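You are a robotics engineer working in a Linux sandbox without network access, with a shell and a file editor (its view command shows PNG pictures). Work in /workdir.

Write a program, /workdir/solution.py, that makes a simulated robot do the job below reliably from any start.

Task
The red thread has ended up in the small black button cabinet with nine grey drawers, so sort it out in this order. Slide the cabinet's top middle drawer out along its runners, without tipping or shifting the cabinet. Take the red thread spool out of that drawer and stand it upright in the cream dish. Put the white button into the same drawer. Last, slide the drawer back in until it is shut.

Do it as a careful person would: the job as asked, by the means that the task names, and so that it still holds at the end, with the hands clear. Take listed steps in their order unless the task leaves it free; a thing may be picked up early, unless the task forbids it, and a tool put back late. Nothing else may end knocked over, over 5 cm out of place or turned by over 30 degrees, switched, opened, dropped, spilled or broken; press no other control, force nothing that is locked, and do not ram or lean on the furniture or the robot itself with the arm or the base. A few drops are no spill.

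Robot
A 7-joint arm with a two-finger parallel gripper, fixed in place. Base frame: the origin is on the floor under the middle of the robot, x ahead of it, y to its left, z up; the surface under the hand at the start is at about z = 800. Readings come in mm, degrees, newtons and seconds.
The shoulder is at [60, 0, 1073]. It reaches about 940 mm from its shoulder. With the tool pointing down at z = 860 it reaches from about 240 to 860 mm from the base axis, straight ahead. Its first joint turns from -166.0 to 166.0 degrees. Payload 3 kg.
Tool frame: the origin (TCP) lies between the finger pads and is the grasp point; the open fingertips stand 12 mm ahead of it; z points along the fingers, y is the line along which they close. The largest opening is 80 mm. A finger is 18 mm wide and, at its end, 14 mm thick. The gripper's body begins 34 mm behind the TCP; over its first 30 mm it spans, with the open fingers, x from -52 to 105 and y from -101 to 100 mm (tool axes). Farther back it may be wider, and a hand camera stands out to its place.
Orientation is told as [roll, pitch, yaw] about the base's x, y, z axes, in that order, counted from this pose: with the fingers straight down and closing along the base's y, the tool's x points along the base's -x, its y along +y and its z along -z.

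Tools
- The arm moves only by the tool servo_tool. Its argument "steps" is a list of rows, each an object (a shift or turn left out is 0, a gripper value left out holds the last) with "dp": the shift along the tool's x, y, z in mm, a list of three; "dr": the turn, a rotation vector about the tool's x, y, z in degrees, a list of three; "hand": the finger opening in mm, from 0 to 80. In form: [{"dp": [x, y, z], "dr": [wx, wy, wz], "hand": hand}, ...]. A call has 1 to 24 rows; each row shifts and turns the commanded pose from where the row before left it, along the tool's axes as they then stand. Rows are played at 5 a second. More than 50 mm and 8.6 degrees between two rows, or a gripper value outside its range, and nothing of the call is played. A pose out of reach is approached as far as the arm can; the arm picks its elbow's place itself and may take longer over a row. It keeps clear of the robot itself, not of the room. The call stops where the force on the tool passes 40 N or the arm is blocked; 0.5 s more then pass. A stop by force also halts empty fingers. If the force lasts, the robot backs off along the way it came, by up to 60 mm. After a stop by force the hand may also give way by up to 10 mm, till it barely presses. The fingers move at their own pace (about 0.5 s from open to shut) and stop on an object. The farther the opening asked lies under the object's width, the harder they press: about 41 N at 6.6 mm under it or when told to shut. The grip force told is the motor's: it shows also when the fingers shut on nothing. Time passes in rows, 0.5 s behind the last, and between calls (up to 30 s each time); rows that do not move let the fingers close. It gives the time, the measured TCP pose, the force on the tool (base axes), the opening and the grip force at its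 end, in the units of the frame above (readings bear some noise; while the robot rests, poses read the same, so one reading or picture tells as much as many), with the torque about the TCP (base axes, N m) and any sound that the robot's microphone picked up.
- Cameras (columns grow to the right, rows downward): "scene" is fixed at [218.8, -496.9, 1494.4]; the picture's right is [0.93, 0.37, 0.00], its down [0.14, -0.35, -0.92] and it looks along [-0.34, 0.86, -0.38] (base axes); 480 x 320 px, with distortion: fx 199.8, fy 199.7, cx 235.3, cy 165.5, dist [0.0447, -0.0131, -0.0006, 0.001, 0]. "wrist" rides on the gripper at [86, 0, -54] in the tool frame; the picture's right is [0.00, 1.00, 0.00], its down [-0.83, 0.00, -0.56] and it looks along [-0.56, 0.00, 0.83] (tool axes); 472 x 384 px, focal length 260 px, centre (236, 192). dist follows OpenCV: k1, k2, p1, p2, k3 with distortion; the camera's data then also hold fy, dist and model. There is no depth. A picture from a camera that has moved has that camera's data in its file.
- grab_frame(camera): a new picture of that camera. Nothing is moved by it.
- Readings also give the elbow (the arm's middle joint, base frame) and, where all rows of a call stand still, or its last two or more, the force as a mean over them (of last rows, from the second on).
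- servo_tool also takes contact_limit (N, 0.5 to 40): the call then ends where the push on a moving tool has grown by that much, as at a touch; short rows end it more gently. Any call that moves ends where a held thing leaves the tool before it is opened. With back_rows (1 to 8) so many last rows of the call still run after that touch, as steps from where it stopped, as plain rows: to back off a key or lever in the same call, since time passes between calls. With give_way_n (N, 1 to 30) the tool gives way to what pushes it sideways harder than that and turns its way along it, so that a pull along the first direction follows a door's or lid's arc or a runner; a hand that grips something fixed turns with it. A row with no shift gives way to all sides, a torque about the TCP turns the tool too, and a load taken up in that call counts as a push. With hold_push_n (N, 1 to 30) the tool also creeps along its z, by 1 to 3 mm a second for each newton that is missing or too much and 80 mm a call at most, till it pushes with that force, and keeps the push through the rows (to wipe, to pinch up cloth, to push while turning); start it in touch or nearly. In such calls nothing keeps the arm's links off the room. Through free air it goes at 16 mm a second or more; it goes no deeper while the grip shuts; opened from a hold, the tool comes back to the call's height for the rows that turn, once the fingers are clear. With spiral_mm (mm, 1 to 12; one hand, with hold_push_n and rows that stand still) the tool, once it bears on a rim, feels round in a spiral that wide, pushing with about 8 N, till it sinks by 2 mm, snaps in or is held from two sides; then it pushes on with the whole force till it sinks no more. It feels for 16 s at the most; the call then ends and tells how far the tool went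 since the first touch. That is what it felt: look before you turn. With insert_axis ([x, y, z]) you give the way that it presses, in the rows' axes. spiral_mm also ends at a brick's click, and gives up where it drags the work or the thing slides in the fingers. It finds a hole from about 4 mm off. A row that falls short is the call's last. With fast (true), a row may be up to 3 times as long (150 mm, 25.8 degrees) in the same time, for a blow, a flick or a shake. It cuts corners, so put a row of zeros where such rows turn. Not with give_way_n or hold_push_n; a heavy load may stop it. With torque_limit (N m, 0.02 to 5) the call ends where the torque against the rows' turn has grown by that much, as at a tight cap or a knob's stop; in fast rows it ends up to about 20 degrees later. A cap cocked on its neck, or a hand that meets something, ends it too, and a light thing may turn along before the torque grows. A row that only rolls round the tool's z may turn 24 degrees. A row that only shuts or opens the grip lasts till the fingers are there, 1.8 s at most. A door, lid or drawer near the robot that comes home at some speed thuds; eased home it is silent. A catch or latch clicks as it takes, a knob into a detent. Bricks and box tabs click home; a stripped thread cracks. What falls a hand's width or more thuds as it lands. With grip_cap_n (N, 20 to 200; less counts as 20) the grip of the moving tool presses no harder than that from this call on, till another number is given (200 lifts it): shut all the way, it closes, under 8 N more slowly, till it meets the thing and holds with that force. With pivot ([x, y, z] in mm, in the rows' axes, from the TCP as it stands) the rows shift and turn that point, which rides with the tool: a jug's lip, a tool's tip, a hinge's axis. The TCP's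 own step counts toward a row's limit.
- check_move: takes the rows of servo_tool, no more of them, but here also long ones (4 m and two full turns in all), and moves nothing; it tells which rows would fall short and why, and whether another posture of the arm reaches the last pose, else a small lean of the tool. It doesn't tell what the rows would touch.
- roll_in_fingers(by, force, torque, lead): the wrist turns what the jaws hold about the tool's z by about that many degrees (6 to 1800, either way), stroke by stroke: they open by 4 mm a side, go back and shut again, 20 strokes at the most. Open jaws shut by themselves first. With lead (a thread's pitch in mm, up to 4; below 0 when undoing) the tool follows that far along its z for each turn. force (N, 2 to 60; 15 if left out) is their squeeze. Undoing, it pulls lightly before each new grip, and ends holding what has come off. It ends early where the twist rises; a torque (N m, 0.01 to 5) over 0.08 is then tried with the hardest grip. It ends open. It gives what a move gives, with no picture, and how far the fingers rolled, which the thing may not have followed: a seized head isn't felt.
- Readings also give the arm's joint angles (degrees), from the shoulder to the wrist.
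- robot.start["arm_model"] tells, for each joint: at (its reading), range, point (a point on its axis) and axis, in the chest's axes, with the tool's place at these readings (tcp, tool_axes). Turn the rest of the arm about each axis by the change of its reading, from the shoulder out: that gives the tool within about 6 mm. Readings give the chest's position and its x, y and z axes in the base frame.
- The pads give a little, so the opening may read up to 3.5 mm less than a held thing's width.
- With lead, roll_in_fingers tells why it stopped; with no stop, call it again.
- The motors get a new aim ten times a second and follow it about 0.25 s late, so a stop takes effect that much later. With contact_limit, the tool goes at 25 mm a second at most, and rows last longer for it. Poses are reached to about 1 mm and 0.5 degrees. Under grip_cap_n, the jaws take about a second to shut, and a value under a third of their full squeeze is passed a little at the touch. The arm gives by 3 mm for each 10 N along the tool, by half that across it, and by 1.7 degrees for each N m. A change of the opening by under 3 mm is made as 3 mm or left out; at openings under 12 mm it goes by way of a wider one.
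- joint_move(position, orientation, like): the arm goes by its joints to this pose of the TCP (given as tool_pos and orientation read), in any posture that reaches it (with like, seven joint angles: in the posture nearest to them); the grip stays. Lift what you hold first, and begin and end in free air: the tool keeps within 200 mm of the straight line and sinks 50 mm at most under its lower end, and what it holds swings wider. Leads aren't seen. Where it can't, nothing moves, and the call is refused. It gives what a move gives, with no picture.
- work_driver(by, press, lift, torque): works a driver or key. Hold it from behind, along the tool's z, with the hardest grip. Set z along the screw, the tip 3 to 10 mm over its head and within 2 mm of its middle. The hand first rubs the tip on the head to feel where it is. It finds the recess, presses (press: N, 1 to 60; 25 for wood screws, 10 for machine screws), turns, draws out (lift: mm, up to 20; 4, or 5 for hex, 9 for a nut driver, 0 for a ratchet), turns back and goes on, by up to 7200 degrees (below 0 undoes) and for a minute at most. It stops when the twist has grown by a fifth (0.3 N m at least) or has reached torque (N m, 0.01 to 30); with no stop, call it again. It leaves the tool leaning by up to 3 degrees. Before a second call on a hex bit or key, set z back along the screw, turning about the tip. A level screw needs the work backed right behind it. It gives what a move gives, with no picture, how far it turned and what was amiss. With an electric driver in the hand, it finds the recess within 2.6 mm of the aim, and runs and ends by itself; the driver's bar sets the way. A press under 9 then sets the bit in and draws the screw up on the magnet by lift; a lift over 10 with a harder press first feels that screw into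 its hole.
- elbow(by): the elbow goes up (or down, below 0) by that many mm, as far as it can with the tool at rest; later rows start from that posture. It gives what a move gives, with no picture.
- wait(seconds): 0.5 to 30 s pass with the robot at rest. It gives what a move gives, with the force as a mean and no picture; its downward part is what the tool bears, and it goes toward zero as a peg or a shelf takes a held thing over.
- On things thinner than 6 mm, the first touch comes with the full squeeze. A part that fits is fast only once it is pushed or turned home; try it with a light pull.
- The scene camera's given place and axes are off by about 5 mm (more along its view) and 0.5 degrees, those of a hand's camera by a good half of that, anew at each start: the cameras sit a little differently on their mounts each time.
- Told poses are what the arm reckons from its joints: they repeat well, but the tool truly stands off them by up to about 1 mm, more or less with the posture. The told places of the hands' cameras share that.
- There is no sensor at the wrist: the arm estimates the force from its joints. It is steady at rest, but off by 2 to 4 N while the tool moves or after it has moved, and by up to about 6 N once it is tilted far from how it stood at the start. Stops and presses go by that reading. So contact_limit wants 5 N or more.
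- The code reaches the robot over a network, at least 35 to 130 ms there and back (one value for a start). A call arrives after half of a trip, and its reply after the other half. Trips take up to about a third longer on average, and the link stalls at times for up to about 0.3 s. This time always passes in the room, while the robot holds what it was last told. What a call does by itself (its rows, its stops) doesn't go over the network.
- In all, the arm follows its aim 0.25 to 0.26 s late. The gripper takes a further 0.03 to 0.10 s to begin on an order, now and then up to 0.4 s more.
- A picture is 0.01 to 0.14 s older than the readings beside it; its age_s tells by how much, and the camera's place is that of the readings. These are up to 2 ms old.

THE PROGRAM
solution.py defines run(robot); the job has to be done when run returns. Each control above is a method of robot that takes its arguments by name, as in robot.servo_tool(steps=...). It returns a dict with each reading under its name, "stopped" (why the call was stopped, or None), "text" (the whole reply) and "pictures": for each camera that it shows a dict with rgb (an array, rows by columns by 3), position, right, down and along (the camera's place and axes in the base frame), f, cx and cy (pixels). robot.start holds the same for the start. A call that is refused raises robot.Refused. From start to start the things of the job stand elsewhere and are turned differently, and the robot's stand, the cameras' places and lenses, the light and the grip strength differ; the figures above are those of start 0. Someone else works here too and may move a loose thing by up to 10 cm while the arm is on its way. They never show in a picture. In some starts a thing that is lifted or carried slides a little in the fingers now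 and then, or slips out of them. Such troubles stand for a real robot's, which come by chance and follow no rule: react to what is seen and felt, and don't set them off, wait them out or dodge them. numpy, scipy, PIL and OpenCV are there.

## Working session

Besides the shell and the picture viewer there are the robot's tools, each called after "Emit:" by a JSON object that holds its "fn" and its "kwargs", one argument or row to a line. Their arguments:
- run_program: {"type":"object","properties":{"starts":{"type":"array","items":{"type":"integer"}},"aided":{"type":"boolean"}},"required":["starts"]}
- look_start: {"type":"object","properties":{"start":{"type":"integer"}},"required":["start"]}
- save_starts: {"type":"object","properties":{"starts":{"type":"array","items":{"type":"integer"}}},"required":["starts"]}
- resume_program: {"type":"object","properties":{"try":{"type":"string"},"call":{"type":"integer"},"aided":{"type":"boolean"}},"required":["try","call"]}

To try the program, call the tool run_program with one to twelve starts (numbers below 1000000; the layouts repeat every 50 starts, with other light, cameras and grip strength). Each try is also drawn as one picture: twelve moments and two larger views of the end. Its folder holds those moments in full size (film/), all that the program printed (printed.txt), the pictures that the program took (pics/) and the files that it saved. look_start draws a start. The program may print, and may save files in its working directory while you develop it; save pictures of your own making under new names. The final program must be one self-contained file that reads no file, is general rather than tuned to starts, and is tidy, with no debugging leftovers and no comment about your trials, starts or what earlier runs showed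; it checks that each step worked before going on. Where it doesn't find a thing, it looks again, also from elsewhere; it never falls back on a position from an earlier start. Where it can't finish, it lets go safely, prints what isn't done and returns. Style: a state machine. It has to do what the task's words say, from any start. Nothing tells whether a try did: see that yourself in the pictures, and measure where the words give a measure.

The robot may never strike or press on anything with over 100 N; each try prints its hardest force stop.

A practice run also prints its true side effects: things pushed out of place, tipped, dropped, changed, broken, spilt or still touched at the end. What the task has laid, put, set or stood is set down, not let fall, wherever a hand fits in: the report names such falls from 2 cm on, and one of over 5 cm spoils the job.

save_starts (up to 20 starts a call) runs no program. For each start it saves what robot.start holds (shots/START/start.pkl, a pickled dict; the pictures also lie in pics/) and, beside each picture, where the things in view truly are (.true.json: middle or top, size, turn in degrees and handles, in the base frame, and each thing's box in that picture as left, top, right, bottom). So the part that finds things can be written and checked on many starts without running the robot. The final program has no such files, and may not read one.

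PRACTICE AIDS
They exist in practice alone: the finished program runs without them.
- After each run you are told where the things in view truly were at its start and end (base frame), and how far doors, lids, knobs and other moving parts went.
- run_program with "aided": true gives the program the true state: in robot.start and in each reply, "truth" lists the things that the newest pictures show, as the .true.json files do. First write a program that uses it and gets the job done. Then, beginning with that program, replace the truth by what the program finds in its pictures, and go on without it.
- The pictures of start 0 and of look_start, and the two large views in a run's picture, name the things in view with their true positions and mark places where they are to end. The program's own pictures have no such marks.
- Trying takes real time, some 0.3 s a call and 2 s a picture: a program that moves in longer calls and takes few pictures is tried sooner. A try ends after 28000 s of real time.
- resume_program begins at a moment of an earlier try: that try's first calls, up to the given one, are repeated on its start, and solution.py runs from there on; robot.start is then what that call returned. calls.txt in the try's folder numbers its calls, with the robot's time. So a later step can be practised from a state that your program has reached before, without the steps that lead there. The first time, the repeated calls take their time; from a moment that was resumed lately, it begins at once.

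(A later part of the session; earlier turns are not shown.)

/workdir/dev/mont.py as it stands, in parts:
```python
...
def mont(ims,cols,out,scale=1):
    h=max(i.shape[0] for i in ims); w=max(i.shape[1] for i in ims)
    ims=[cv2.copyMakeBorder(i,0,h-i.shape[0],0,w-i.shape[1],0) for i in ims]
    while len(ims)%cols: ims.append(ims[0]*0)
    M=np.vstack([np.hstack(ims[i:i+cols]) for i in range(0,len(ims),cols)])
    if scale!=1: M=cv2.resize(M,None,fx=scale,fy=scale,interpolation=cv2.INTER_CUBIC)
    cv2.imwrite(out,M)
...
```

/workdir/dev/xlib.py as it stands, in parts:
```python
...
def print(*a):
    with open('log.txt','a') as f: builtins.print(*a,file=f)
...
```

View /workdir/dev/m.png

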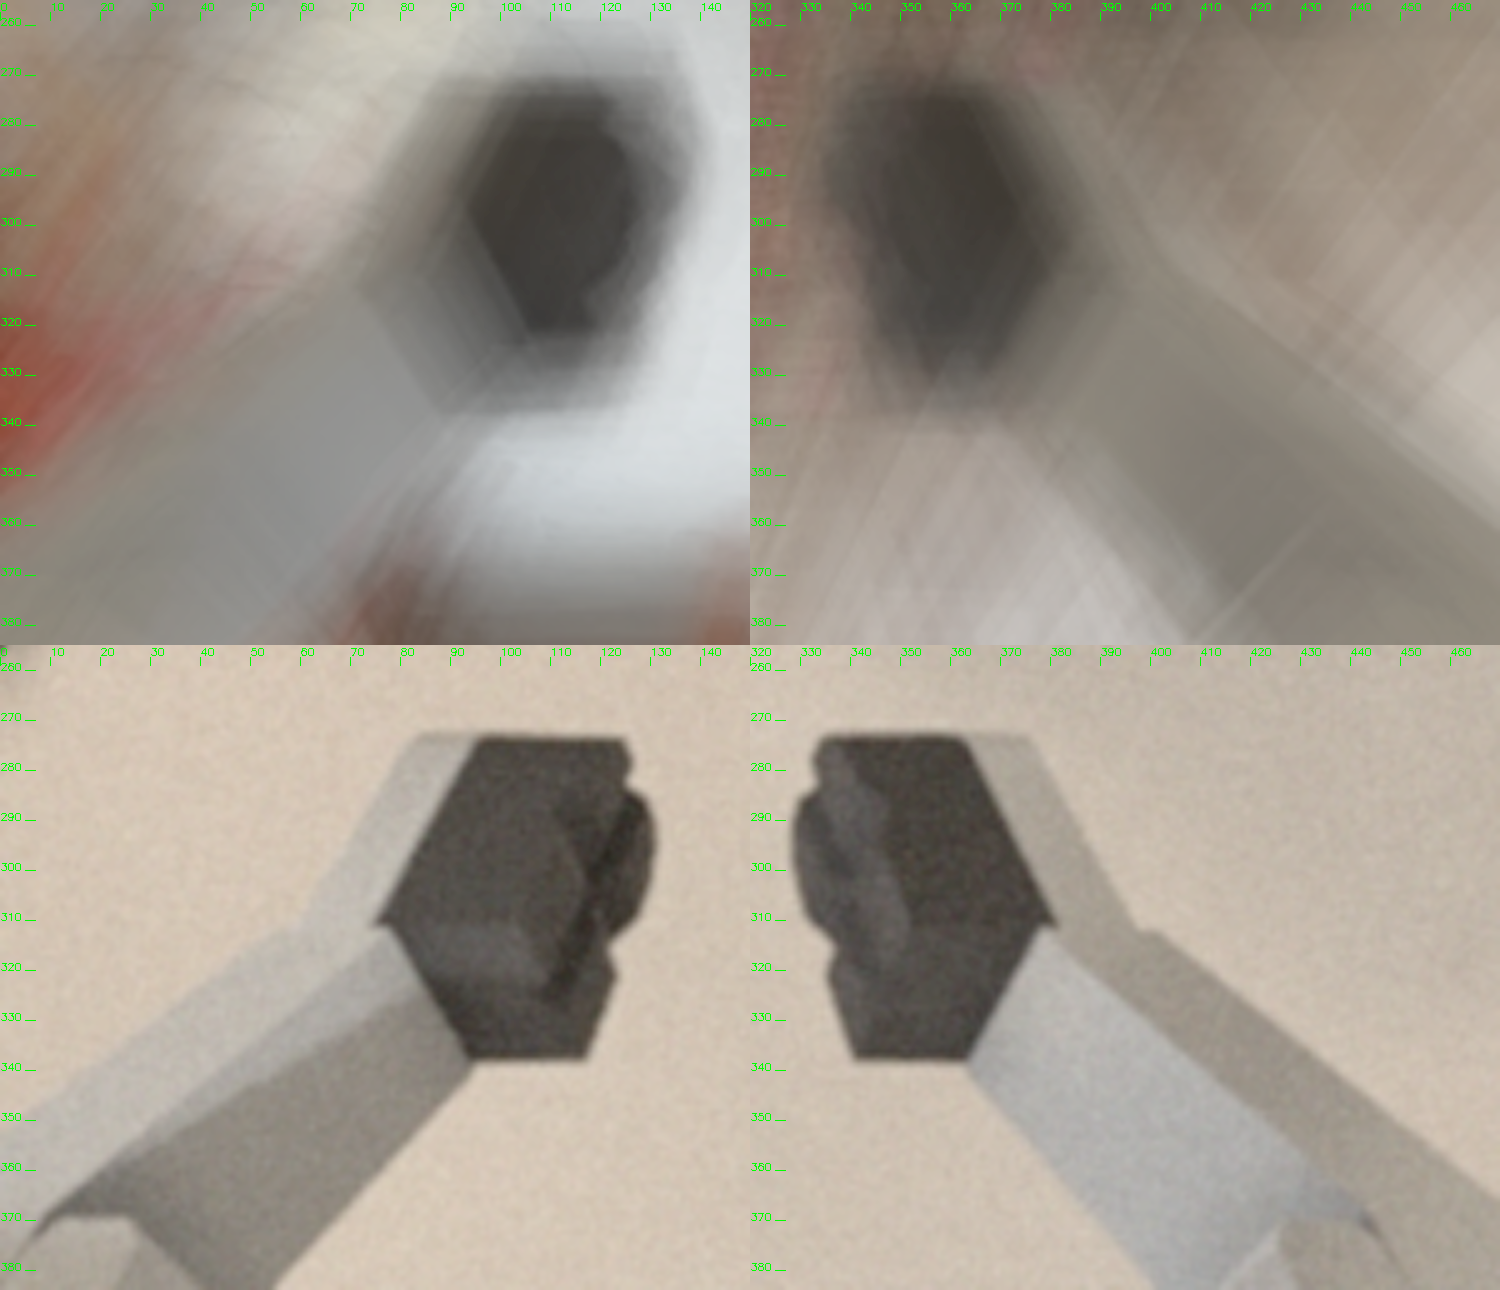

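```bash
cd /workdir; ls; ls dev runs; cat dev/xlib.py; cat dev/geo.py; cat dev/mont.py; cat dev/list.py
```

```text
dev
pics
runs
shots
solution.py
start0
dev:
e1.py
e2.py
e3.py
e4.py
e5.py
e6.py
e7.py
geo.py
list.py
m.png
m_scene_0.png
m_scene_16.png
m_scene_32.png
m_wrist_0.png
m_wrist_12.png
m_wrist_24.png
m_wrist_36.png
mont.py
xlib.py

runs:
004_start25
005_start25
006_start0
006_start25
007_start0
007_start1
007_start25
008_start1
008_start10
008_start101
008_start2
008_start3
008_start4
008_start5
008_start51
008_start6
008_start7
008_start8
008_start9
009_start5
010_start25
import numpy as np, cv2, pickle, time
from scipy.spatial.transform import Rotation as Rot
import builtins
def print(*a):
    with open('log.txt','a') as f: builtins.print(*a,file=f)
R0=np.diag([-1.,1.,-1.])
def rot_of(o): return Rot.from_euler('xyz',o,degrees=True).as_matrix()@R0
def ori_of(R): return Rot.from_matrix(R@R0).as_euler('xyz',degrees=True).tolist()
def aim(head,tilt):
    """camera side opposite to heading; tilt>0: fingers lean toward heading"""
    return Rot.from_euler('z',head,degrees=True).as_matrix()@Rot.from_euler('y',-tilt,degrees=True).as_matrix()@R0
class X:
    def __init__(s,robot):
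        s.r=robot; s.take(robot.start); s.shots={}; s.p=s.mp.copy(); s.R=s.mR.copy()
    def take(s,rep):
        s.rep=rep
        if 'tool_pos' in rep:
            s.mp=np.array(rep['tool_pos'],float); s.mR=rot_of(rep['orientation'])
        return rep
    def log(s,tag):
        r=s.rep
        print(tag,'t',r.get('t'),r.get('tool_pos'),'err',(s.mp-s.p).round(1),np.degrees(Rot.from_matrix(s.mR@s.R.T).as_rotvec()).round(1),'F',r.get('contact_force'),'op',r.get('opening'),r.get('stopped') or '')
    def rows(s,p,R,hand=None,step=40,rs=7.5,n=None):
        p=np.array(p,float); rv=Rot.from_matrix(s.R.T@R).as_rotvec()
        n=n or int(max(1,np.ceil(np.linalg.norm(p-s.p)/step),np.ceil(np.degrees(np.linalg.norm(rv))/rs)))
        out=[]
        for i in range(n):
            Ri=s.R@Rot.from_rotvec(rv*i/n).as_matrix()
            row={'dp':(Ri.T@(p-s.p)/n).tolist(),'dr':np.degrees(rv/n).tolist()}
            if hand is not None: row['hand']=hand
            out.append(row)
        return out
    def move(s,p,R=None,hand=None,step=40,rs=7.5,n=None,tag='mv',**kw):
        R=s.R if R is None else R
        rows=s.rows(p,R,hand,step,rs,n)
        for i in range(0,len(rows),24):
            s.take(s.r.servo_tool(steps=rows[i:i+24],**kw))
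            if s.rep['stopped']: break
        if s.rep['stopped']: s.p,s.R=s.mp.copy(),s.mR.copy()
        else: s.p,s.R=np.array(p,float),R
        s.log(tag); return s.rep
    def hand(s,w,**kw):
        s.take(s.r.servo_tool(steps=[{'hand':w}],**kw)); s.log('hand')
    def shot(s,name,cam='wrist'):
        rep=s.r.grab_frame(camera=cam)
        s.shots[name]=dict(rep['pictures'][cam],tool_pos=s.mp.copy(),R=s.mR.copy(),opening=s.rep['opening'],truth=rep.get('truth'))
        pickle.dump(s.shots,open('shots.pkl','wb'))
        return rep

def tr(x,name):
    rep=x.shot(name); T={t['name']+('' if 'centre' in t else '#'):t for t in rep['truth']}
    d=T.get('top centre drawer of the button cabinet',{}); c=T.get('button cabinet',{}) ; m=T.get('middle centre drawer of the button cabinet',{})
    print('   TRUTH now',d.get('now'),d.get('handles'),'cab',c.get('centre'),c.get('yaw'),c.get('tilt'))
    return T

def away(x):
    x.move([x.p[0],min(x.p[1],420),1250],aim(90,20),hand=80); x.move([250,400,1400],aim(110,60))
import numpy as np, cv2, pickle
def project(c,P):
    P=np.asarray(P,float); d=P-c['position']
    z=d@c['along']; x=(d@c['right'])/z; y=(d@c['down'])/z
    if c.get('dist') is not None:
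        k1,k2,p1,p2,k3=c['dist']; r2=x*x+y*y; g=1+k1*r2+k2*r2*r2+k3*r2**3
        x,y=x*g+2*p1*x*y+p2*(r2+2*x*x), y*g+p1*(r2+2*y*y)+2*p2*x*y
    return np.stack([c['f']*x+c['cx'],c.get('fy',c['f'])*y+c['cy']],-1)
def rect(c,o,u,v,ur,vr,s,grid=20,off=0.5):
    a=np.arange(ur[0],ur[1],1/s); b=np.arange(vr[0],vr[1],1/s)
    P=np.asarray(o,float)+a[None,:,None]*np.asarray(u,float)+b[:,None,None]*np.asarray(v,float)
    q=(project(c,P)-off).astype(np.float32)
    im=cv2.remap(np.ascontiguousarray(c['rgb'][...,::-1]),q[...,0],q[...,1],cv2.INTER_CUBIC)
    if grid:
        ov=im.copy()
        for g in range(int(np.ceil(ur[0]/grid))*grid,ur[1],grid):
            X=int((g-ur[0])*s); cv2.line(ov,(X,0),(X,im.shape[0]),(0,255,255),1); cv2.putText(im,str(g),(X+1,10),0,0.35,(0,255,0),1);cv2.putText(ov,str(g),(X+1,10),0,0.35,(0,255,0),1)
        for g in range(int(np.ceil(vr[0]/grid))*grid,vr[1],grid):
            Y=int((g-vr[0])*s); cv2.line(ov,(0,Y),(im.shape[1],Y),(0,255,255),1); cv2.putText(im,str(g),(0,Y-1),0,0.35,(0,255,0),1);cv2.putText(ov,str(g),(0,Y-1),0,0.35,(0,255,0),1)
        im=cv2.addWeighted(im,0.7,ov,0.3,0)
    return im
import pickle,sys,cv2,numpy as np
def mont(ims,cols,out,scale=1):
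    h=max(i.shape[0] for i in ims); w=max(i.shape[1] for i in ims)
    ims=[cv2.copyMakeBorder(i,0,h-i.shape[0],0,w-i.shape[1],0) for i in ims]
    while len(ims)%cols: ims.append(ims[0]*0)
    M=np.vstack([np.hstack(ims[i:i+cols]) for i in range(0,len(ims),cols)])
    if scale!=1: M=cv2.resize(M,None,fx=scale,fy=scale,interpolation=cv2.INTER_CUBIC)
    cv2.imwrite(out,M)
if __name__=='__main__':
    S=pickle.load(open(sys.argv[1]+'/shots.pkl','rb'))
    names=sys.argv[4:] or list(S)
    ims=[]
    for n in names:
        im=S[n]['rgb'][...,::-1].copy(); cv2.putText(im,n,(4,14),0,0.5,(0,255,255),1); ims.append(im)
    mont(ims,int(sys.argv[2]),'/workdir/dev/m.png',float(sys.argv[3]))
import pickle, json, glob, numpy as np
for s in range(50):
    try: d=pickle.load(open(f'shots/{s}/start.pkl','rb'))
    except: continue
    T={}
    for c in ['scene','wrist']:
        for t in json.load(open(f'shots/{s}/pics/000_{c}.true.json'))['things']: T[t['name']]=t
    o=f"{s:2d} tool {d['tool_pos']}"
    for n,t in T.items():
        if 'top centre drawer' in n and 'handles' in t: o+=f" | D h{t['handles']} ax{t['axis'][:2]}"
        elif 'drawer' in n and 'handles' in t: pass
        elif 'dish' in n: o+=f" | dish {t['top']}"
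        elif n=='button': o+=f" | b {t['centre']} {t['size']}"
        else: o+=f" | {t}"
    print(o.replace('.0,',',').replace('.0]',']'))
```

```bash
cd /workdir; cat dev/e7.py; python3 dev/list.py; cat shots/0/pics/*wrist*.true.json | head -c 3000
```

```text
def things(T,name): return [t for t in T if t['name']==name and 'centre' in t]
def run(robot):
    x=X(robot)
    R=aim(90,35)
    x.move([280,440,1200],aim(90,10)); T=tr(x,'a')
    h0=np.array(T['top centre drawer of the button cabinet']['handles'][0]); X0,Yf=h0[0],h0[1]+22
    h=h0+[0,8,0]
    x.move(h-60*R[:,2],R,hand=68); x.move(h,R,step=15); x.hand(0)
    z0=x.mp[2]-h[2]
    x.move(h+[0,0,z0-4],R,tag='press')
    x.move(h+[0,-44,z0-4],R,step=9,tag='pull'); tr(x,'p')
    x.hand(68); x.move(x.p-70*R[:,2],R)
    V=aim(0,0)
    x.move([X0,Yf-70,1100],aim(45,10)); x.move([X0,Yf-20,1070],V,hand=0); tr(x,'s0')
    x.move([X0,Yf-20,1034],V,contact_limit=6,tag='insert'); tr(x,'s1')
    x.move([X0,Yf-15,1034],V,tag='brace'); tr(x,'s2')
    w=np.linspace(0,78,21)
    rows=[{'dp':(V.T@np.array([0,-(w[1]-w[0])/2,0])).tolist(),'hand':float(w[i])} for i in range(20)]+[{'hand':78}]
    x.take(robot.servo_tool(steps=rows)); x.p=x.p+[0,-39,0]; x.log('spread'); tr(x,'s3')
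    x.hand(70); x.move(x.p+[0,0,50],V); 
    x.move([X0,Yf-50,1110],aim(90,0),hand=44); rep=x.shot('o'); T=tr(x,'o')
    sp=np.array(things(rep['truth'],'thread spool')[0]['centre']); print(sp)
    for tilt in (0,15,25):
        R=aim(90,tilt)
        x.move([sp[0],sp[1],1030],R); x.shot('pre%d'%tilt)
        x.move([sp[0],sp[1],990],R,step=3,contact_limit=5,tag='touch %d'%tilt); tr(x,'t%d'%tilt)
        x.move([sp[0],sp[1],1030],R)
    R=aim(90,0)
    x.move([sp[0],sp[1],1030],R); x.move([sp[0],sp[1],1003],R,step=10); x.hand(0); x.shot('g')
    x.move([sp[0],sp[1],1085],R,step=20,tag='lift'); x.shot('g1')
    spot=np.array([X0+70,Yf-230,0])
    x.move(spot+[0,0,1060],R); x.move(spot+[0,0,850],R); x.move(spot+[0,0,825],R,step=3,contact_limit=5,tag='set'); x.shot('g2')
    x.hand(44); x.move(spot+[0,0,890],R); rep=x.shot('g3'); print(things(rep['truth'],'thread spool'))
    sp=np.array(things(rep['truth'],'thread spool')[0]['centre']); sp[2]=840
    R=aim(90,40)
    x.move(sp-50*R[:,2],R); x.shot('r0'); x.move(sp,R,step=10,contact_limit=6); x.shot('r1'); x.hand(0); x.shot('r2')
    x.move(sp+[0,0,45],R); dish=np.array([t for t in robot.start['truth'] if 'dish' in t['name'] and 'top' in t][0]['top'])
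    x.move([dish[0],dish[1]-45,885],R); rep=x.shot('d0'); print([t for t in rep['truth'] if 'dish' in t['name']])
    dish=np.array([t for t in rep['truth'] if 'dish' in t['name'] and 'top' in t][0]['top'])
    x.move([dish[0],dish[1]-10,862],R); x.shot('d1');x.move([dish[0],dish[1]-10,838],R,step=3,contact_limit=5,tag='set'); x.shot('d2')
    x.hand(44); x.move(x.p-60*R[:,2],R); rep=x.shot('d3'); print(things(rep['truth'],'thread spool'))
    x.move([X0,Yf-230,950],aim(90,0)); 
    b=np.array([238,356,802.]); R=aim(90,0)
    x.move([b[0],b[1],880],R,hand=36); rep=x.shot('b0'); print(things(rep['truth'],'button'))
    b=min((np.array(t['centre']) for t in things(rep['truth'],'button')),key=lambda c:np.linalg.norm(c-b))
    x.move([b[0],b[1],822],R);x.move([b[0],b[1],805],R,step=2,contact_limit=5,tag='table'); x.shot('b1')
    x.move(x.p+[0,0,1],R,tag='up'); x.hand(0); x.shot('b2')
    x.move([b[0],b[1],1070],R); x.shot('b3')
    x.move([X0,Yf-70,1070],R); x.move([X0,Yf-70,1010],R);x.move([X0,Yf-70,990],R,step=3,contact_limit=5,tag='touch'); x.shot('b4')
    x.hand(36); rep=x.shot('b5'); print(things(rep['truth'],'button'))
    x.move([X0,Yf-50,1110],R); x.shot('b6')
    away(x)
 0 tool [265.4, 403.4, 1328.2] | D h[[280, 623, 1003]] ax[0, -1] | dish [298, 512, 806] | b [261, 392, 802] [22, 21, 4]
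 1 tool [69.4, 539.4, 1318.3] | D h[[330, 623, 1003]] ax[0, -1] | dish [382, 525, 806] | b [264, 604, 802] [22, 21, 4]
 2 tool [459.2, 234, 1314.5] | D h[[280, 623, 1003]] ax[0, -1] | dish [315, 533, 806]
 3 tool [133.1, 539.2, 1314.9] | D h[[280, 623, 1003]] ax[0, -1] | dish [276, 419, 806] | b [184, 482, 802] [22, 21, 4]
 4 tool [-150.1, 461.2, 1222.3] | D h[[230, 573, 1003]] ax[0, -1] | dish [307, 475, 806] | b [130, 325, 802] [22, 21, 4]
 5 tool [421.9, 264, 1290.3] | D h[[230, 673, 1003]] ax[0, -1] | dish [287, 609, 806]
 6 tool [103.2, 479.1, 1322.7] | D h[[280, 623, 1003]] ax[0, -1] | dish [320, 510, 806] | b [160, 549, 802] [22, 21, 4]
 7 tool [485.9, 253.5, 1265.3] | D h[[280, 623, 1003]] ax[0, -1] | dish [369, 550, 806]
 8 tool [242.9, 450.4, 1315.9] | D h[[330, 623, 1003]] ax[0, -1] | dish [325, 549, 806] | b [267, 396, 802] [22, 21, 4]
 9 tool [-128.4, 468, 1221.8] | D h[[280, 623, 1003]] ax[0, -1] | dish [284, 535, 806] | b [196, 478, 802] [22, 21, 4]
10 tool [-180.7, 520, 1222.5] | D h[[230, 623, 1003]] ax[0, -1] | dish [322, 475, 806] | b [199, 488, 802] [22, 21, 4]
11 tool [-15.8, 457.5, 1270.9] | D h[[280, 573, 1003]] ax[0, -1] | dish [200, 472, 806] | b [159, 562, 802] [22, 21, 4]
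12 tool [217.2, 380.6, 1280.7] | D h[[330, 673, 1003]] ax[0, -1] | dish [438, 463, 806] | b [279, 499, 802] [22, 21, 4]
13 tool [468.3, 267.3, 1285.9] | D h[[280, 673, 1003]] ax[0, -1] | dish [188, 613, 806] | b [233, 441, 802] [22, 21, 4]
14 tool [462.2, 207.7, 1310.4] | D h[[230, 623, 1003]] ax[0, -1] | dish [310, 483, 806]
15 tool [295.8, 281.4, 1291.8] | D h[[230, 573, 1003]] ax[0, -1] | dish [239, 434, 806] | b [302, 339, 802] [22, 21, 4]
16 tool [-55.8, 382.8, 1268.9] | D h[[280, 623, 1003]] ax[0, -1] | dish [350, 538, 806] | b [301, 381, 802] [22, 21, 4]
17 tool [216, 472.7, 1338.1] | {'name': 'top centre drawer of the button cabinet', 'top': [230, 752, 965], 'size': [104, 80], 'yaw': -90.0} | dish [215, 600, 806]
18 tool [417.8, 246.6, 1245.9] | D h[[230, 623, 1003]] ax[0, -1] | dish [206, 526, 806]
19 tool [-123, 471.5, 1222.3] | D h[[330, 673, 1003]] ax[0, -1] | dish [307, 554, 806] | b [368, 461, 802] [22, 21, 4]
20 tool [270.3, 310.1, 1314.4] | {'name': 'top centre drawer of the button cabinet', 'top': [330, 752, 965], 'size': [104, 80], 'yaw': -90.0} | dish [392, 548, 806] | b [342, 641, 802] [22, 21, 4]
21 tool [438.1, 258.3, 1347.7] | D h[[330, 623, 1003]] ax[0, -1] | dish [401, 442, 806]
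22 tool [245.9, 364.9, 1332.5] | D h[[330, 623, 1003]] ax[0, -1] | dish [377, 470, 806] | b [318, 615, 802] [22, 21, 4]
23 tool [237, 474.6, 1264.5] | D h[[280, 573, 1003]] ax[0, -1] | dish [375, 422, 806] | b [256, 339, 802] [22, 21, 4] | {'name': 'button cabinet', 'centre': [280, 675, 920], 'size': [160, 300, 240], 'yaw': -90, 'tilt': 0, 'foot_top_z': [800, 1040], 'box': [289, 0, 472, 240]}
24 tool [315.3, 419.4, 1259.1] | D h[[230, 623, 1003]] ax[0, -1] | dish [322, 547, 806]
25 tool [105.6, 473.6, 1336.5] | D h[[330, 573, 1003]] ax[0, -1] | dish [294, 454, 806] | b [238, 356, 802] [22, 21, 4]
26 tool [240.3, 478.5, 1262.2] | D h[[330, 673, 1003]] ax[0, -1] | {'name': 'thread spool', 'centre': [330, 745, 988], 'size': [28, 28, 43], 'yaw': -90, 'tilt': 0, 'foot_top_z': [967, 1010], 'box': [415, 148, 424, 168]} | dish [431, 564, 806] | b [397, 450, 802] [22, 21, 4]
27 tool [-87.3, 552.9, 1295.1] | D h[[230, 673, 1003]] ax[0, -1] | dish [227, 467, 806] | b [187, 667, 802] [22, 21, 4]
28 tool [-113.1, 471.8, 1222.2] | D h[[230, 673, 1003]] ax[0, -1] | dish [203, 526, 806] | b [234, 642, 802] [22, 21, 4]
29 tool [18.3, 397.3, 1283.7] | D h[[280, 623, 1003]] ax[0, -1] | dish [278, 534, 806] | b [379, 456, 802] [22, 21, 4]
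30 tool [334.6, 437.5, 1329.4] | D h[[230, 623, 1003]] ax[0, -1] | dish [237, 434, 806]
31 tool [241.4, 285.5, 1283.8] | D h[[230, 623, 1003]] ax[0, -1] | dish [213, 427, 806] | b [274, 564, 802] [22, 21, 4]
32 tool [-79.1, 478.3, 1222.5] | D h[[330, 573, 1003]] ax[0, -1] | dish [360, 453, 806] | b [282, 470, 802] [22, 21, 4]
33 tool [153.6, 420.9, 1275.3] | D h[[230, 673, 1003]] ax[0, -1] | {'name': 'thread spool', 'centre': [230, 745, 988], 'size': [28, 28, 43], 'yaw': -90, 'tilt': 0, 'foot_top_z': [967, 1010], 'box': [450, 140, 461, 159]} | dish [302, 501, 806] | b [192, 553, 802] [22, 21, 4]
34 tool [203.3, 418.9, 1318.1] | D h[[230, 573, 1003]] ax[0, -1] | dish [263, 493, 806] | b [140, 463, 802] [22, 21, 4]
35 tool [50, 471.3, 1243.1] | D h[[230, 573, 1003]] ax[0, -1] | dish [271, 369, 806] | b [213, 500, 802] [22, 21, 4] | {'name': 'button cabinet', 'centre': [230, 675, 920], 'size': [160, 300, 240], 'yaw': -90, 'tilt': 0, 'foot_top_z': [800, 1040], 'box': [288, 92, 472, 307]}
36 tool [34.5, 474.2, 1320.1] | D h[[280, 623, 1003]] ax[0, -1] | dish [274, 494, 806] | b [264, 588, 802] [22, 21, 4]
37 tool [415.2, 156.1, 1257.5] | D h[[330, 623, 1003]] ax[0, -1] | dish [407, 486, 806]
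38 tool [121.6, 428.5, 1250.2] | D h[[280, 673, 1003]] ax[0, -1] | dish [341, 532, 806] | b [149, 512, 802] [22, 21, 4]
39 tool [189.2, 437.9, 1330.6] | D h[[280, 573, 1003]] ax[0, -1] | dish [330, 431, 806] | b [347, 540, 802] [22, 21, 4]
40 tool [136.4, 443.4, 1244.5] | D h[[230, 623, 1003]] ax[0, -1] | dish [281, 468, 806] | b [169, 384, 802] [22, 21, 4] | {'name': 'button cabinet', 'centre': [230, 725, 920], 'size': [160, 300, 240], 'yaw': -90, 'tilt': 0, 'foot_top_z': [800, 1040], 'box': [324, 33, 472, 270]}
41 tool [48.6, 514.4, 1244.1] | D h[[280, 673, 1003]] ax[0, -1] | dish [247, 532, 806] | b [311, 634, 802] [22, 21, 4]
42 tool [391.7, 184, 1272.3] | D h[[280, 623, 1003]] ax[0, -1] | dish [339, 464, 806] | b [341, 589, 802] [22, 21, 4]
43 tool [199, 360.6, 1303.2] | D h[[330, 573, 1003]] ax[0, -1] | dish [403, 497, 806] | b [441, 365, 802] [22, 21, 4]
44 tool [-55, 487.4, 1222.1] | D h[[330, 573, 1003]] ax[0, -1] | dish [405, 426, 806] | b [282, 548, 802] [22, 21, 4]
45 tool [349.9, 268.3, 1276.8] | D h[[330, 623, 1003]] ax[0, -1] | dish [250, 462, 806] | b [413, 586, 802] [22, 21, 4]
46 tool [118.7, 419.8, 1280.4] | D h[[230, 573, 1003]] ax[0, -1] | dish [184, 367, 806] | b [211, 462, 802] [22, 21, 4]
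47 tool [367.1, 235.3, 1323.7] | D h[[230, 623, 1003]] ax[0, -1] | dish [260, 468, 806]
48 tool [117.7, 380.4, 1277.3] | D h[[230, 673, 1003]] ax[0, -1] | dish [324, 524, 806] | b [109, 642, 802] [22, 21, 4]
49 tool [168.2, 404.3, 1296.7] | D h[[280, 673, 1003]] ax[0, -1] | dish [222, 516, 806] | b [256, 655, 802] [22, 21, 4]
{"time_s": 0.0, "things": [{"name": "top centre drawer of the button cabinet", "centre": [280.0, 718.0, 987.0], "handles": [[280.0, 623.0, 1003.0]], "moves": "slides", "axis": [0.0, -1.0, 0.0], "now": 0.0, "shut_open": [0.0, 115.0], "box": [383, 59, 435, 138]}, {"name": "button dish", "top": [298.0, 512.0, 806.0], "size": [60.0, 60.0], "yaw": 45.0}, {"name": "button", "centre": [261.0, 392.0, 802.0], "size": [22.0, 21.0, 4.0], "yaw": 27.0, "tilt": 0, "foot_top_z": [800.0, 804.0], "box": [224, 57, 234, 69]}]}
```

View /workdir/start0/pics/000_wrist.png

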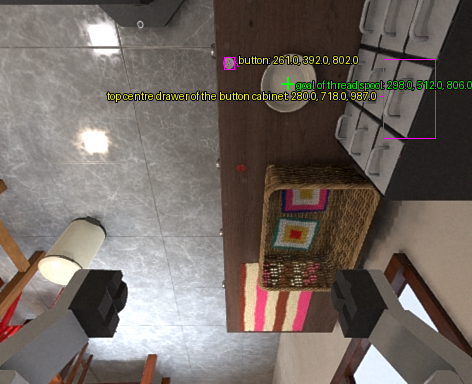

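```bash
cd /workdir; python3 - <<'E'
import pickle
for r in ['004_start25','005_start25','010_start25']:
    S=pickle.load(open(f'runs/{r}/shots.pkl','rb')); print(r,[(k,v['tool_pos'].round(0).tolist()) for k,v in S.items()])
d=pickle.load(open('shots/0/start.pkl','rb'))
print(d['arm_model']); print(d.keys())
E
python3 dev/mont.py runs/010_start25 5 0.8; ls runs/010_start25
```

```text
004_start25 [('top', [250.0, 420.0, 1330.0]), ('h1', [381.0, 480.0, 1400.0]), ('h45', [379.0, 480.0, 1399.0]), ('h90', [380.0, 480.0, 1401.0]), ('h90c', [380.0, 480.0, 1401.0]), ('h90cw', [380.0, 480.0, 1401.0]), ('hc0', [380.0, 480.0, 1401.0]), ('hc-45', [381.0, 480.0, 1400.0]), ('hc-90', [380.0, 479.0, 1400.0]), ('c0', [300.0, 400.0, 1300.0]), ('c1', [330.0, 440.0, 1150.0]), ('c2', [330.0, 460.0, 1080.0]), ('c3', [330.0, 480.0, 1019.0]), ('c4', [330.0, 521.0, 1010.0])]
005_start25 [('h0', [331.0, 580.0, 1003.0]), ('h0s', [331.0, 580.0, 1003.0]), ('h1', [331.0, 580.0, 1002.0]), ('h2', [330.0, 471.0, 1002.0]), ('o0', [330.0, 435.0, 1052.0]), ('o0s', [330.0, 435.0, 1052.0]), ('o1', [330.0, 500.0, 1151.0]), ('o2', [330.0, 570.0, 1121.0]), ('o3', [270.0, 500.0, 1150.0]), ('o4', [249.0, 521.0, 1120.0]), ('o5', [181.0, 499.0, 1020.0]), ('o6s', [180.0, 461.0, 1149.0])]
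010_start25 [('a', [280.0, 440.0, 1200.0]), ('p', [330.0, 539.0, 1002.0]), ('s0', [330.0, 576.0, 1070.0]), ('s1', [330.0, 575.0, 1034.0]), ('s2', [330.0, 580.0, 1033.0]), ('s3', [330.0, 543.0, 1034.0]), ('o', [330.0, 546.0, 1110.0]), ('pre0', [330.0, 555.0, 1030.0]), ('t0', [330.0, 555.0, 1019.0]), ('pre15', [330.0, 554.0, 1030.0]), ('t15', [330.0, 555.0, 1021.0]), ('pre25', [330.0, 554.0, 1030.0]), ('t25', [330.0, 554.0, 1024.0]), ('g', [330.0, 554.0, 1003.0]), ('g1', [330.0, 553.0, 1085.0]), ('g2', [400.0, 365.0, 830.0]), ('g3', [400.0, 364.0, 890.0]), ('r0', [400.0, 334.0, 878.0]), ('r1', [400.0, 366.0, 840.0]), ('r2', [400.0, 366.0, 840.0]), ('d0', [293.0, 409.0, 885.0]), ('d1', [294.0, 444.0, 862.0]), ('d2', [294.0, 444.0, 847.0]), ('d3', [293.0, 405.0, 892.0]), ('b0', [238.0, 355.0, 880.0]), ('b1', [238.0, 355.0, 812.0]), ('b2', [238.0, 355.0, 813.0]), ('b3', [238.0, 356.0, 1069.0]), ('b4', [330.0, 525.0, 998.0]), ('b5', [330.0, 525.0, 998.0]), ('b6', [330.0, 544.0, 1111.0])]
{'at': [59.17, -15.36, 3.09, 97.27, 0.84, 98.01, 62.28], 'range': [[-164.0, 164.0], [-99.0, 99.0], [-164.0, 164.0], [6.0, 174.0], [-164.0, 164.0], [-33.0, 179.0], [-209.0, 119.0]], 'point': [[60.0, 0.0, 0.0], [60.0, 0.0, 0.0], [17.1, -71.9, 304.7], [54.0, -1.4, 326.5], [224.5, 325.5, 462.1], [224.5, 325.5, 462.1], [265.5, 403.5, 355.2]], 'axis': [[0.0, 0.0, 1.0], [-0.8587, 0.5125, 0.0], [-0.1357, -0.2274, 0.9643], [-0.8841, 0.4671, -0.0143], [0.4608, 0.8764, 0.1404], [-0.8851, 0.4653, 0.0002], [0.0002, 0.0009, -1.0]], 'slides': [False, False, False, False, False, False, False], 'tcp': [265.5, 403.6, 255.2], 'tool_axes': [[-1.0, 0.0003, -0.0002], [0.0003, 1.0, 0.0009], [0.0002, 0.0009, -1.0]]}
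dict_keys(['stopped', 'text', 't', 'tool_pos', 'orientation', 'contact_force', 'torque', 'opening', 'grasp_force', 'joint angles', 'elbow', 'chest position', 'chest axes', 'pictures', 'arm_model'])
calls.txt
film
film.png
log.txt
pics
printed.txt
shots.pkl
solution.py
```

View /workdir/dev/m.png

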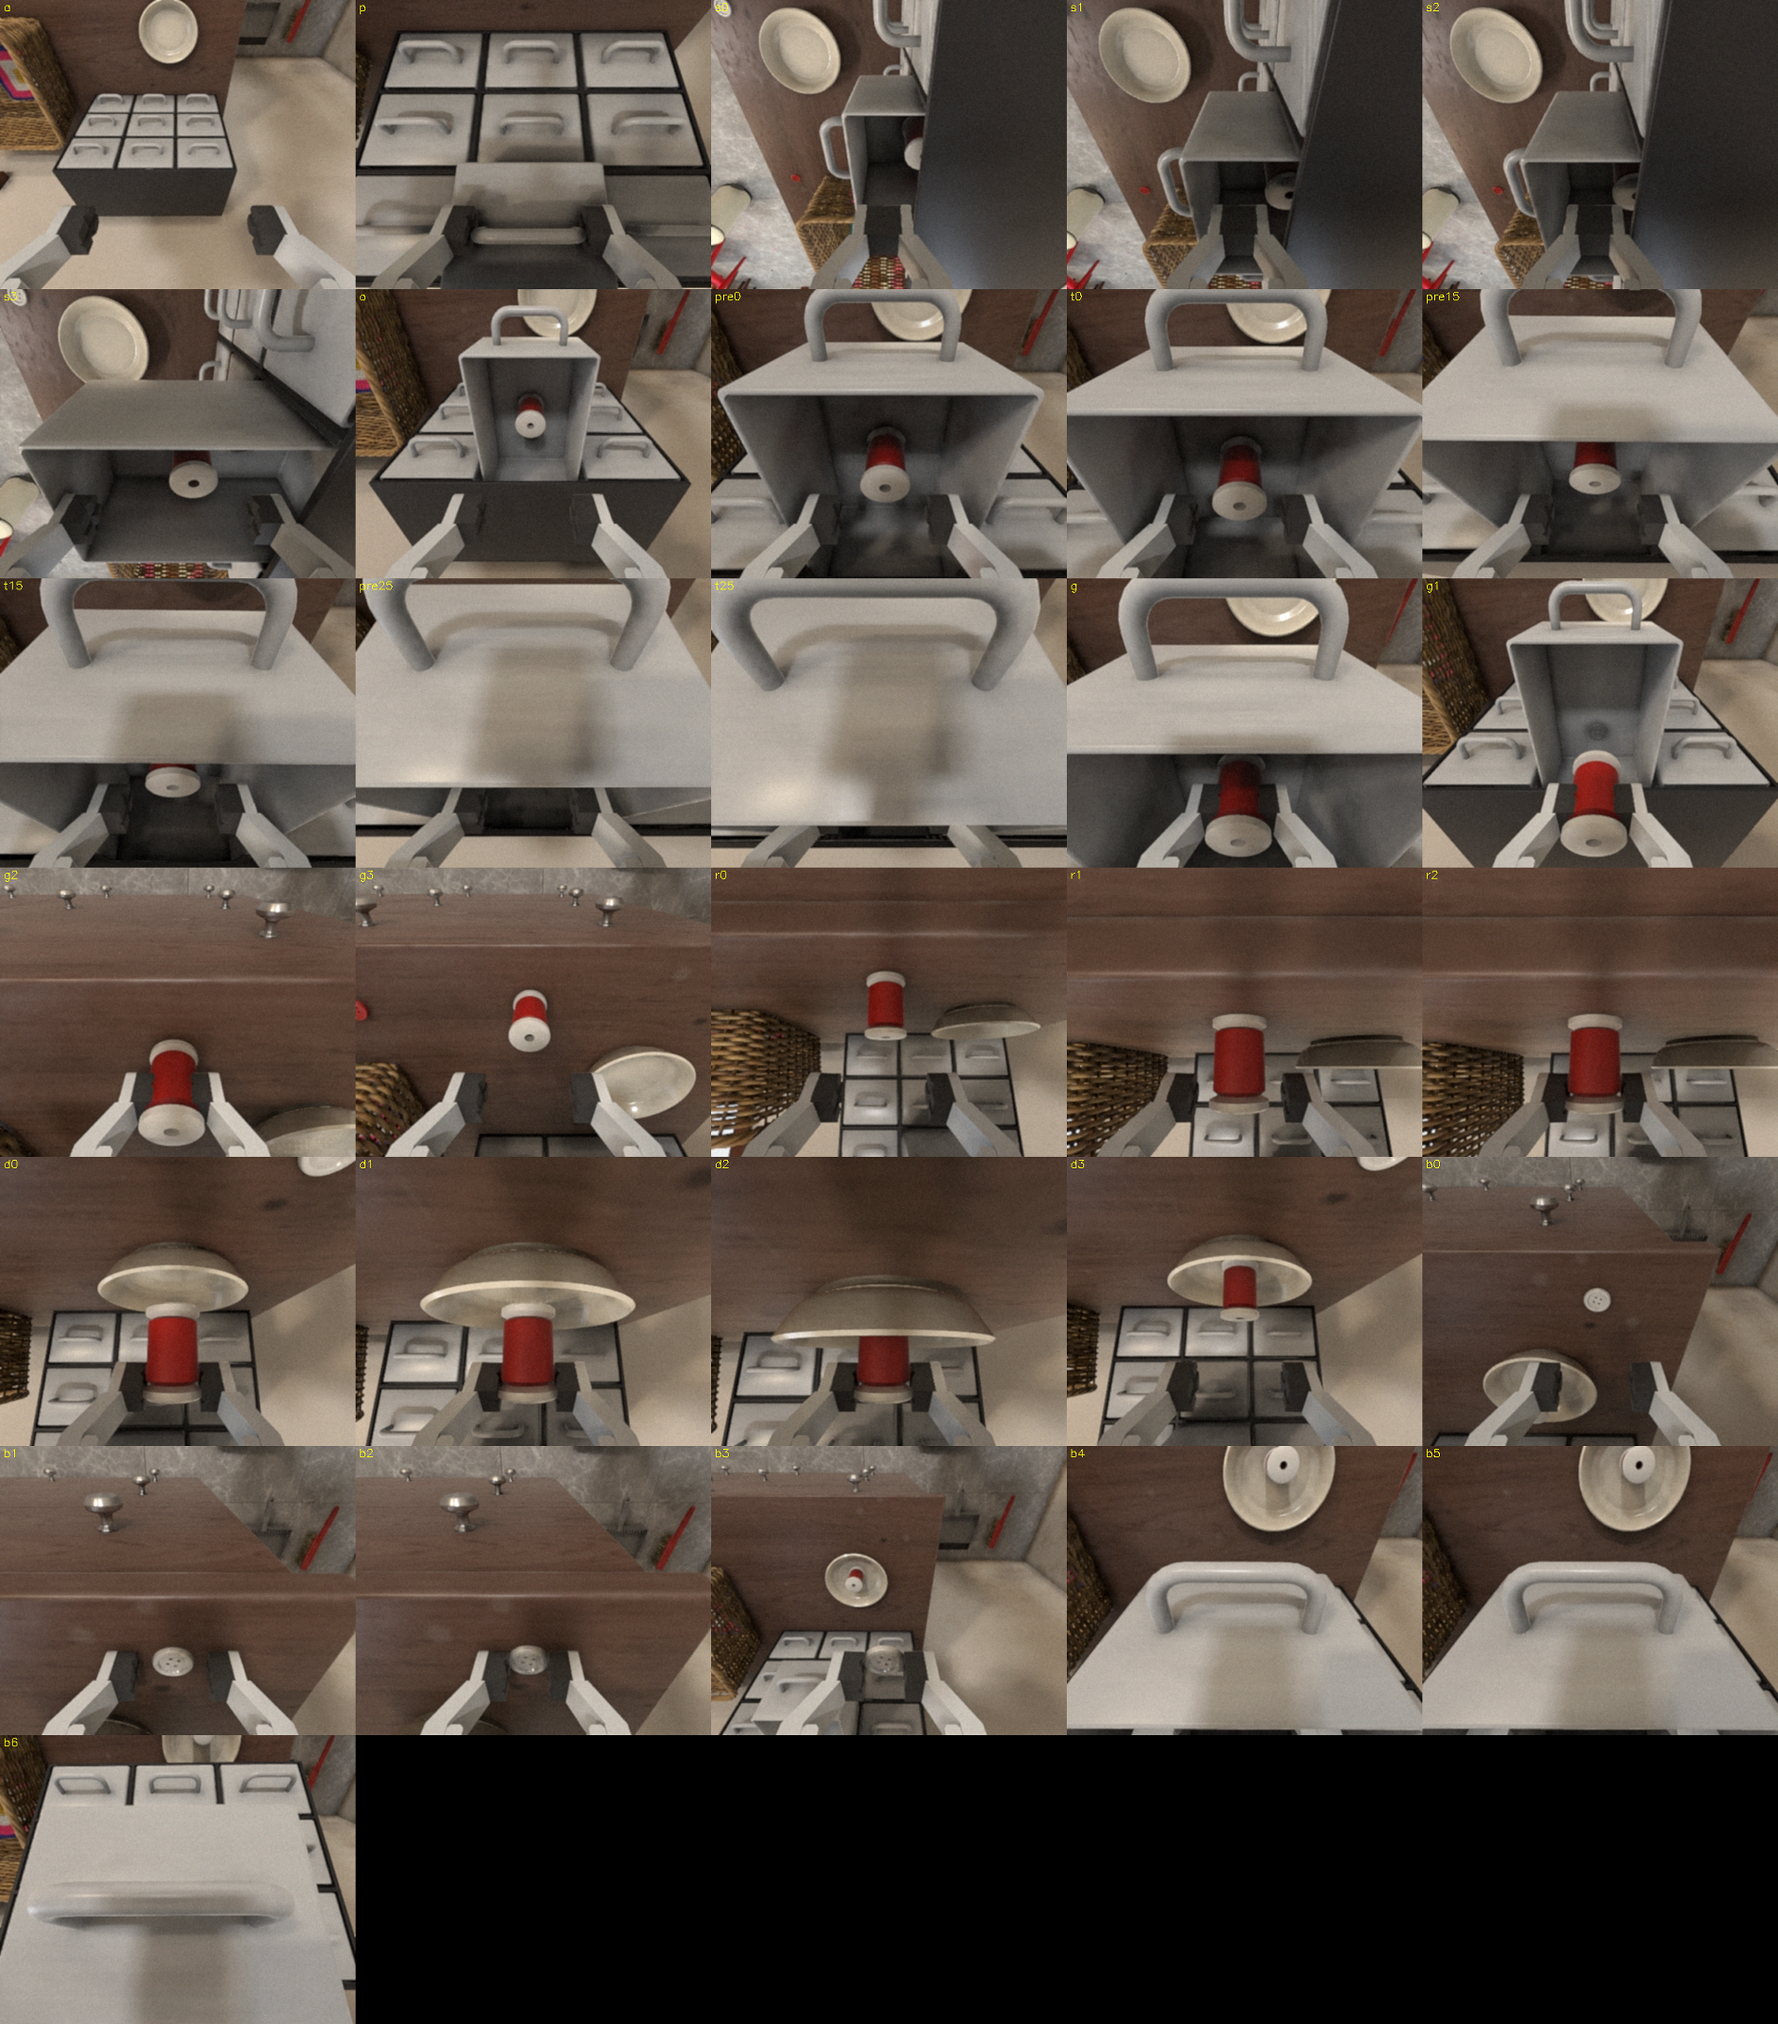

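```bash
cd /workdir; python3 - <<'E'
import pickle,cv2,numpy as np,sys
sys.path.insert(0,'dev')
from mont import mont
S=pickle.load(open('runs/010_start25/shots.pkl','rb'))
S4=pickle.load(open('runs/004_start25/shots.pkl','rb'))
ims=[]
for c in [S['a'],S['b0'],S['b1'],S['s1']]:
    im=c['rgb'][250:384,:,::-1]
    im=(255*(im/255.)**0.6).astype(np.uint8)
    ims.append(im)
mont(ims,1,'dev/m.png',3)
E
```

```text
(no output)
```

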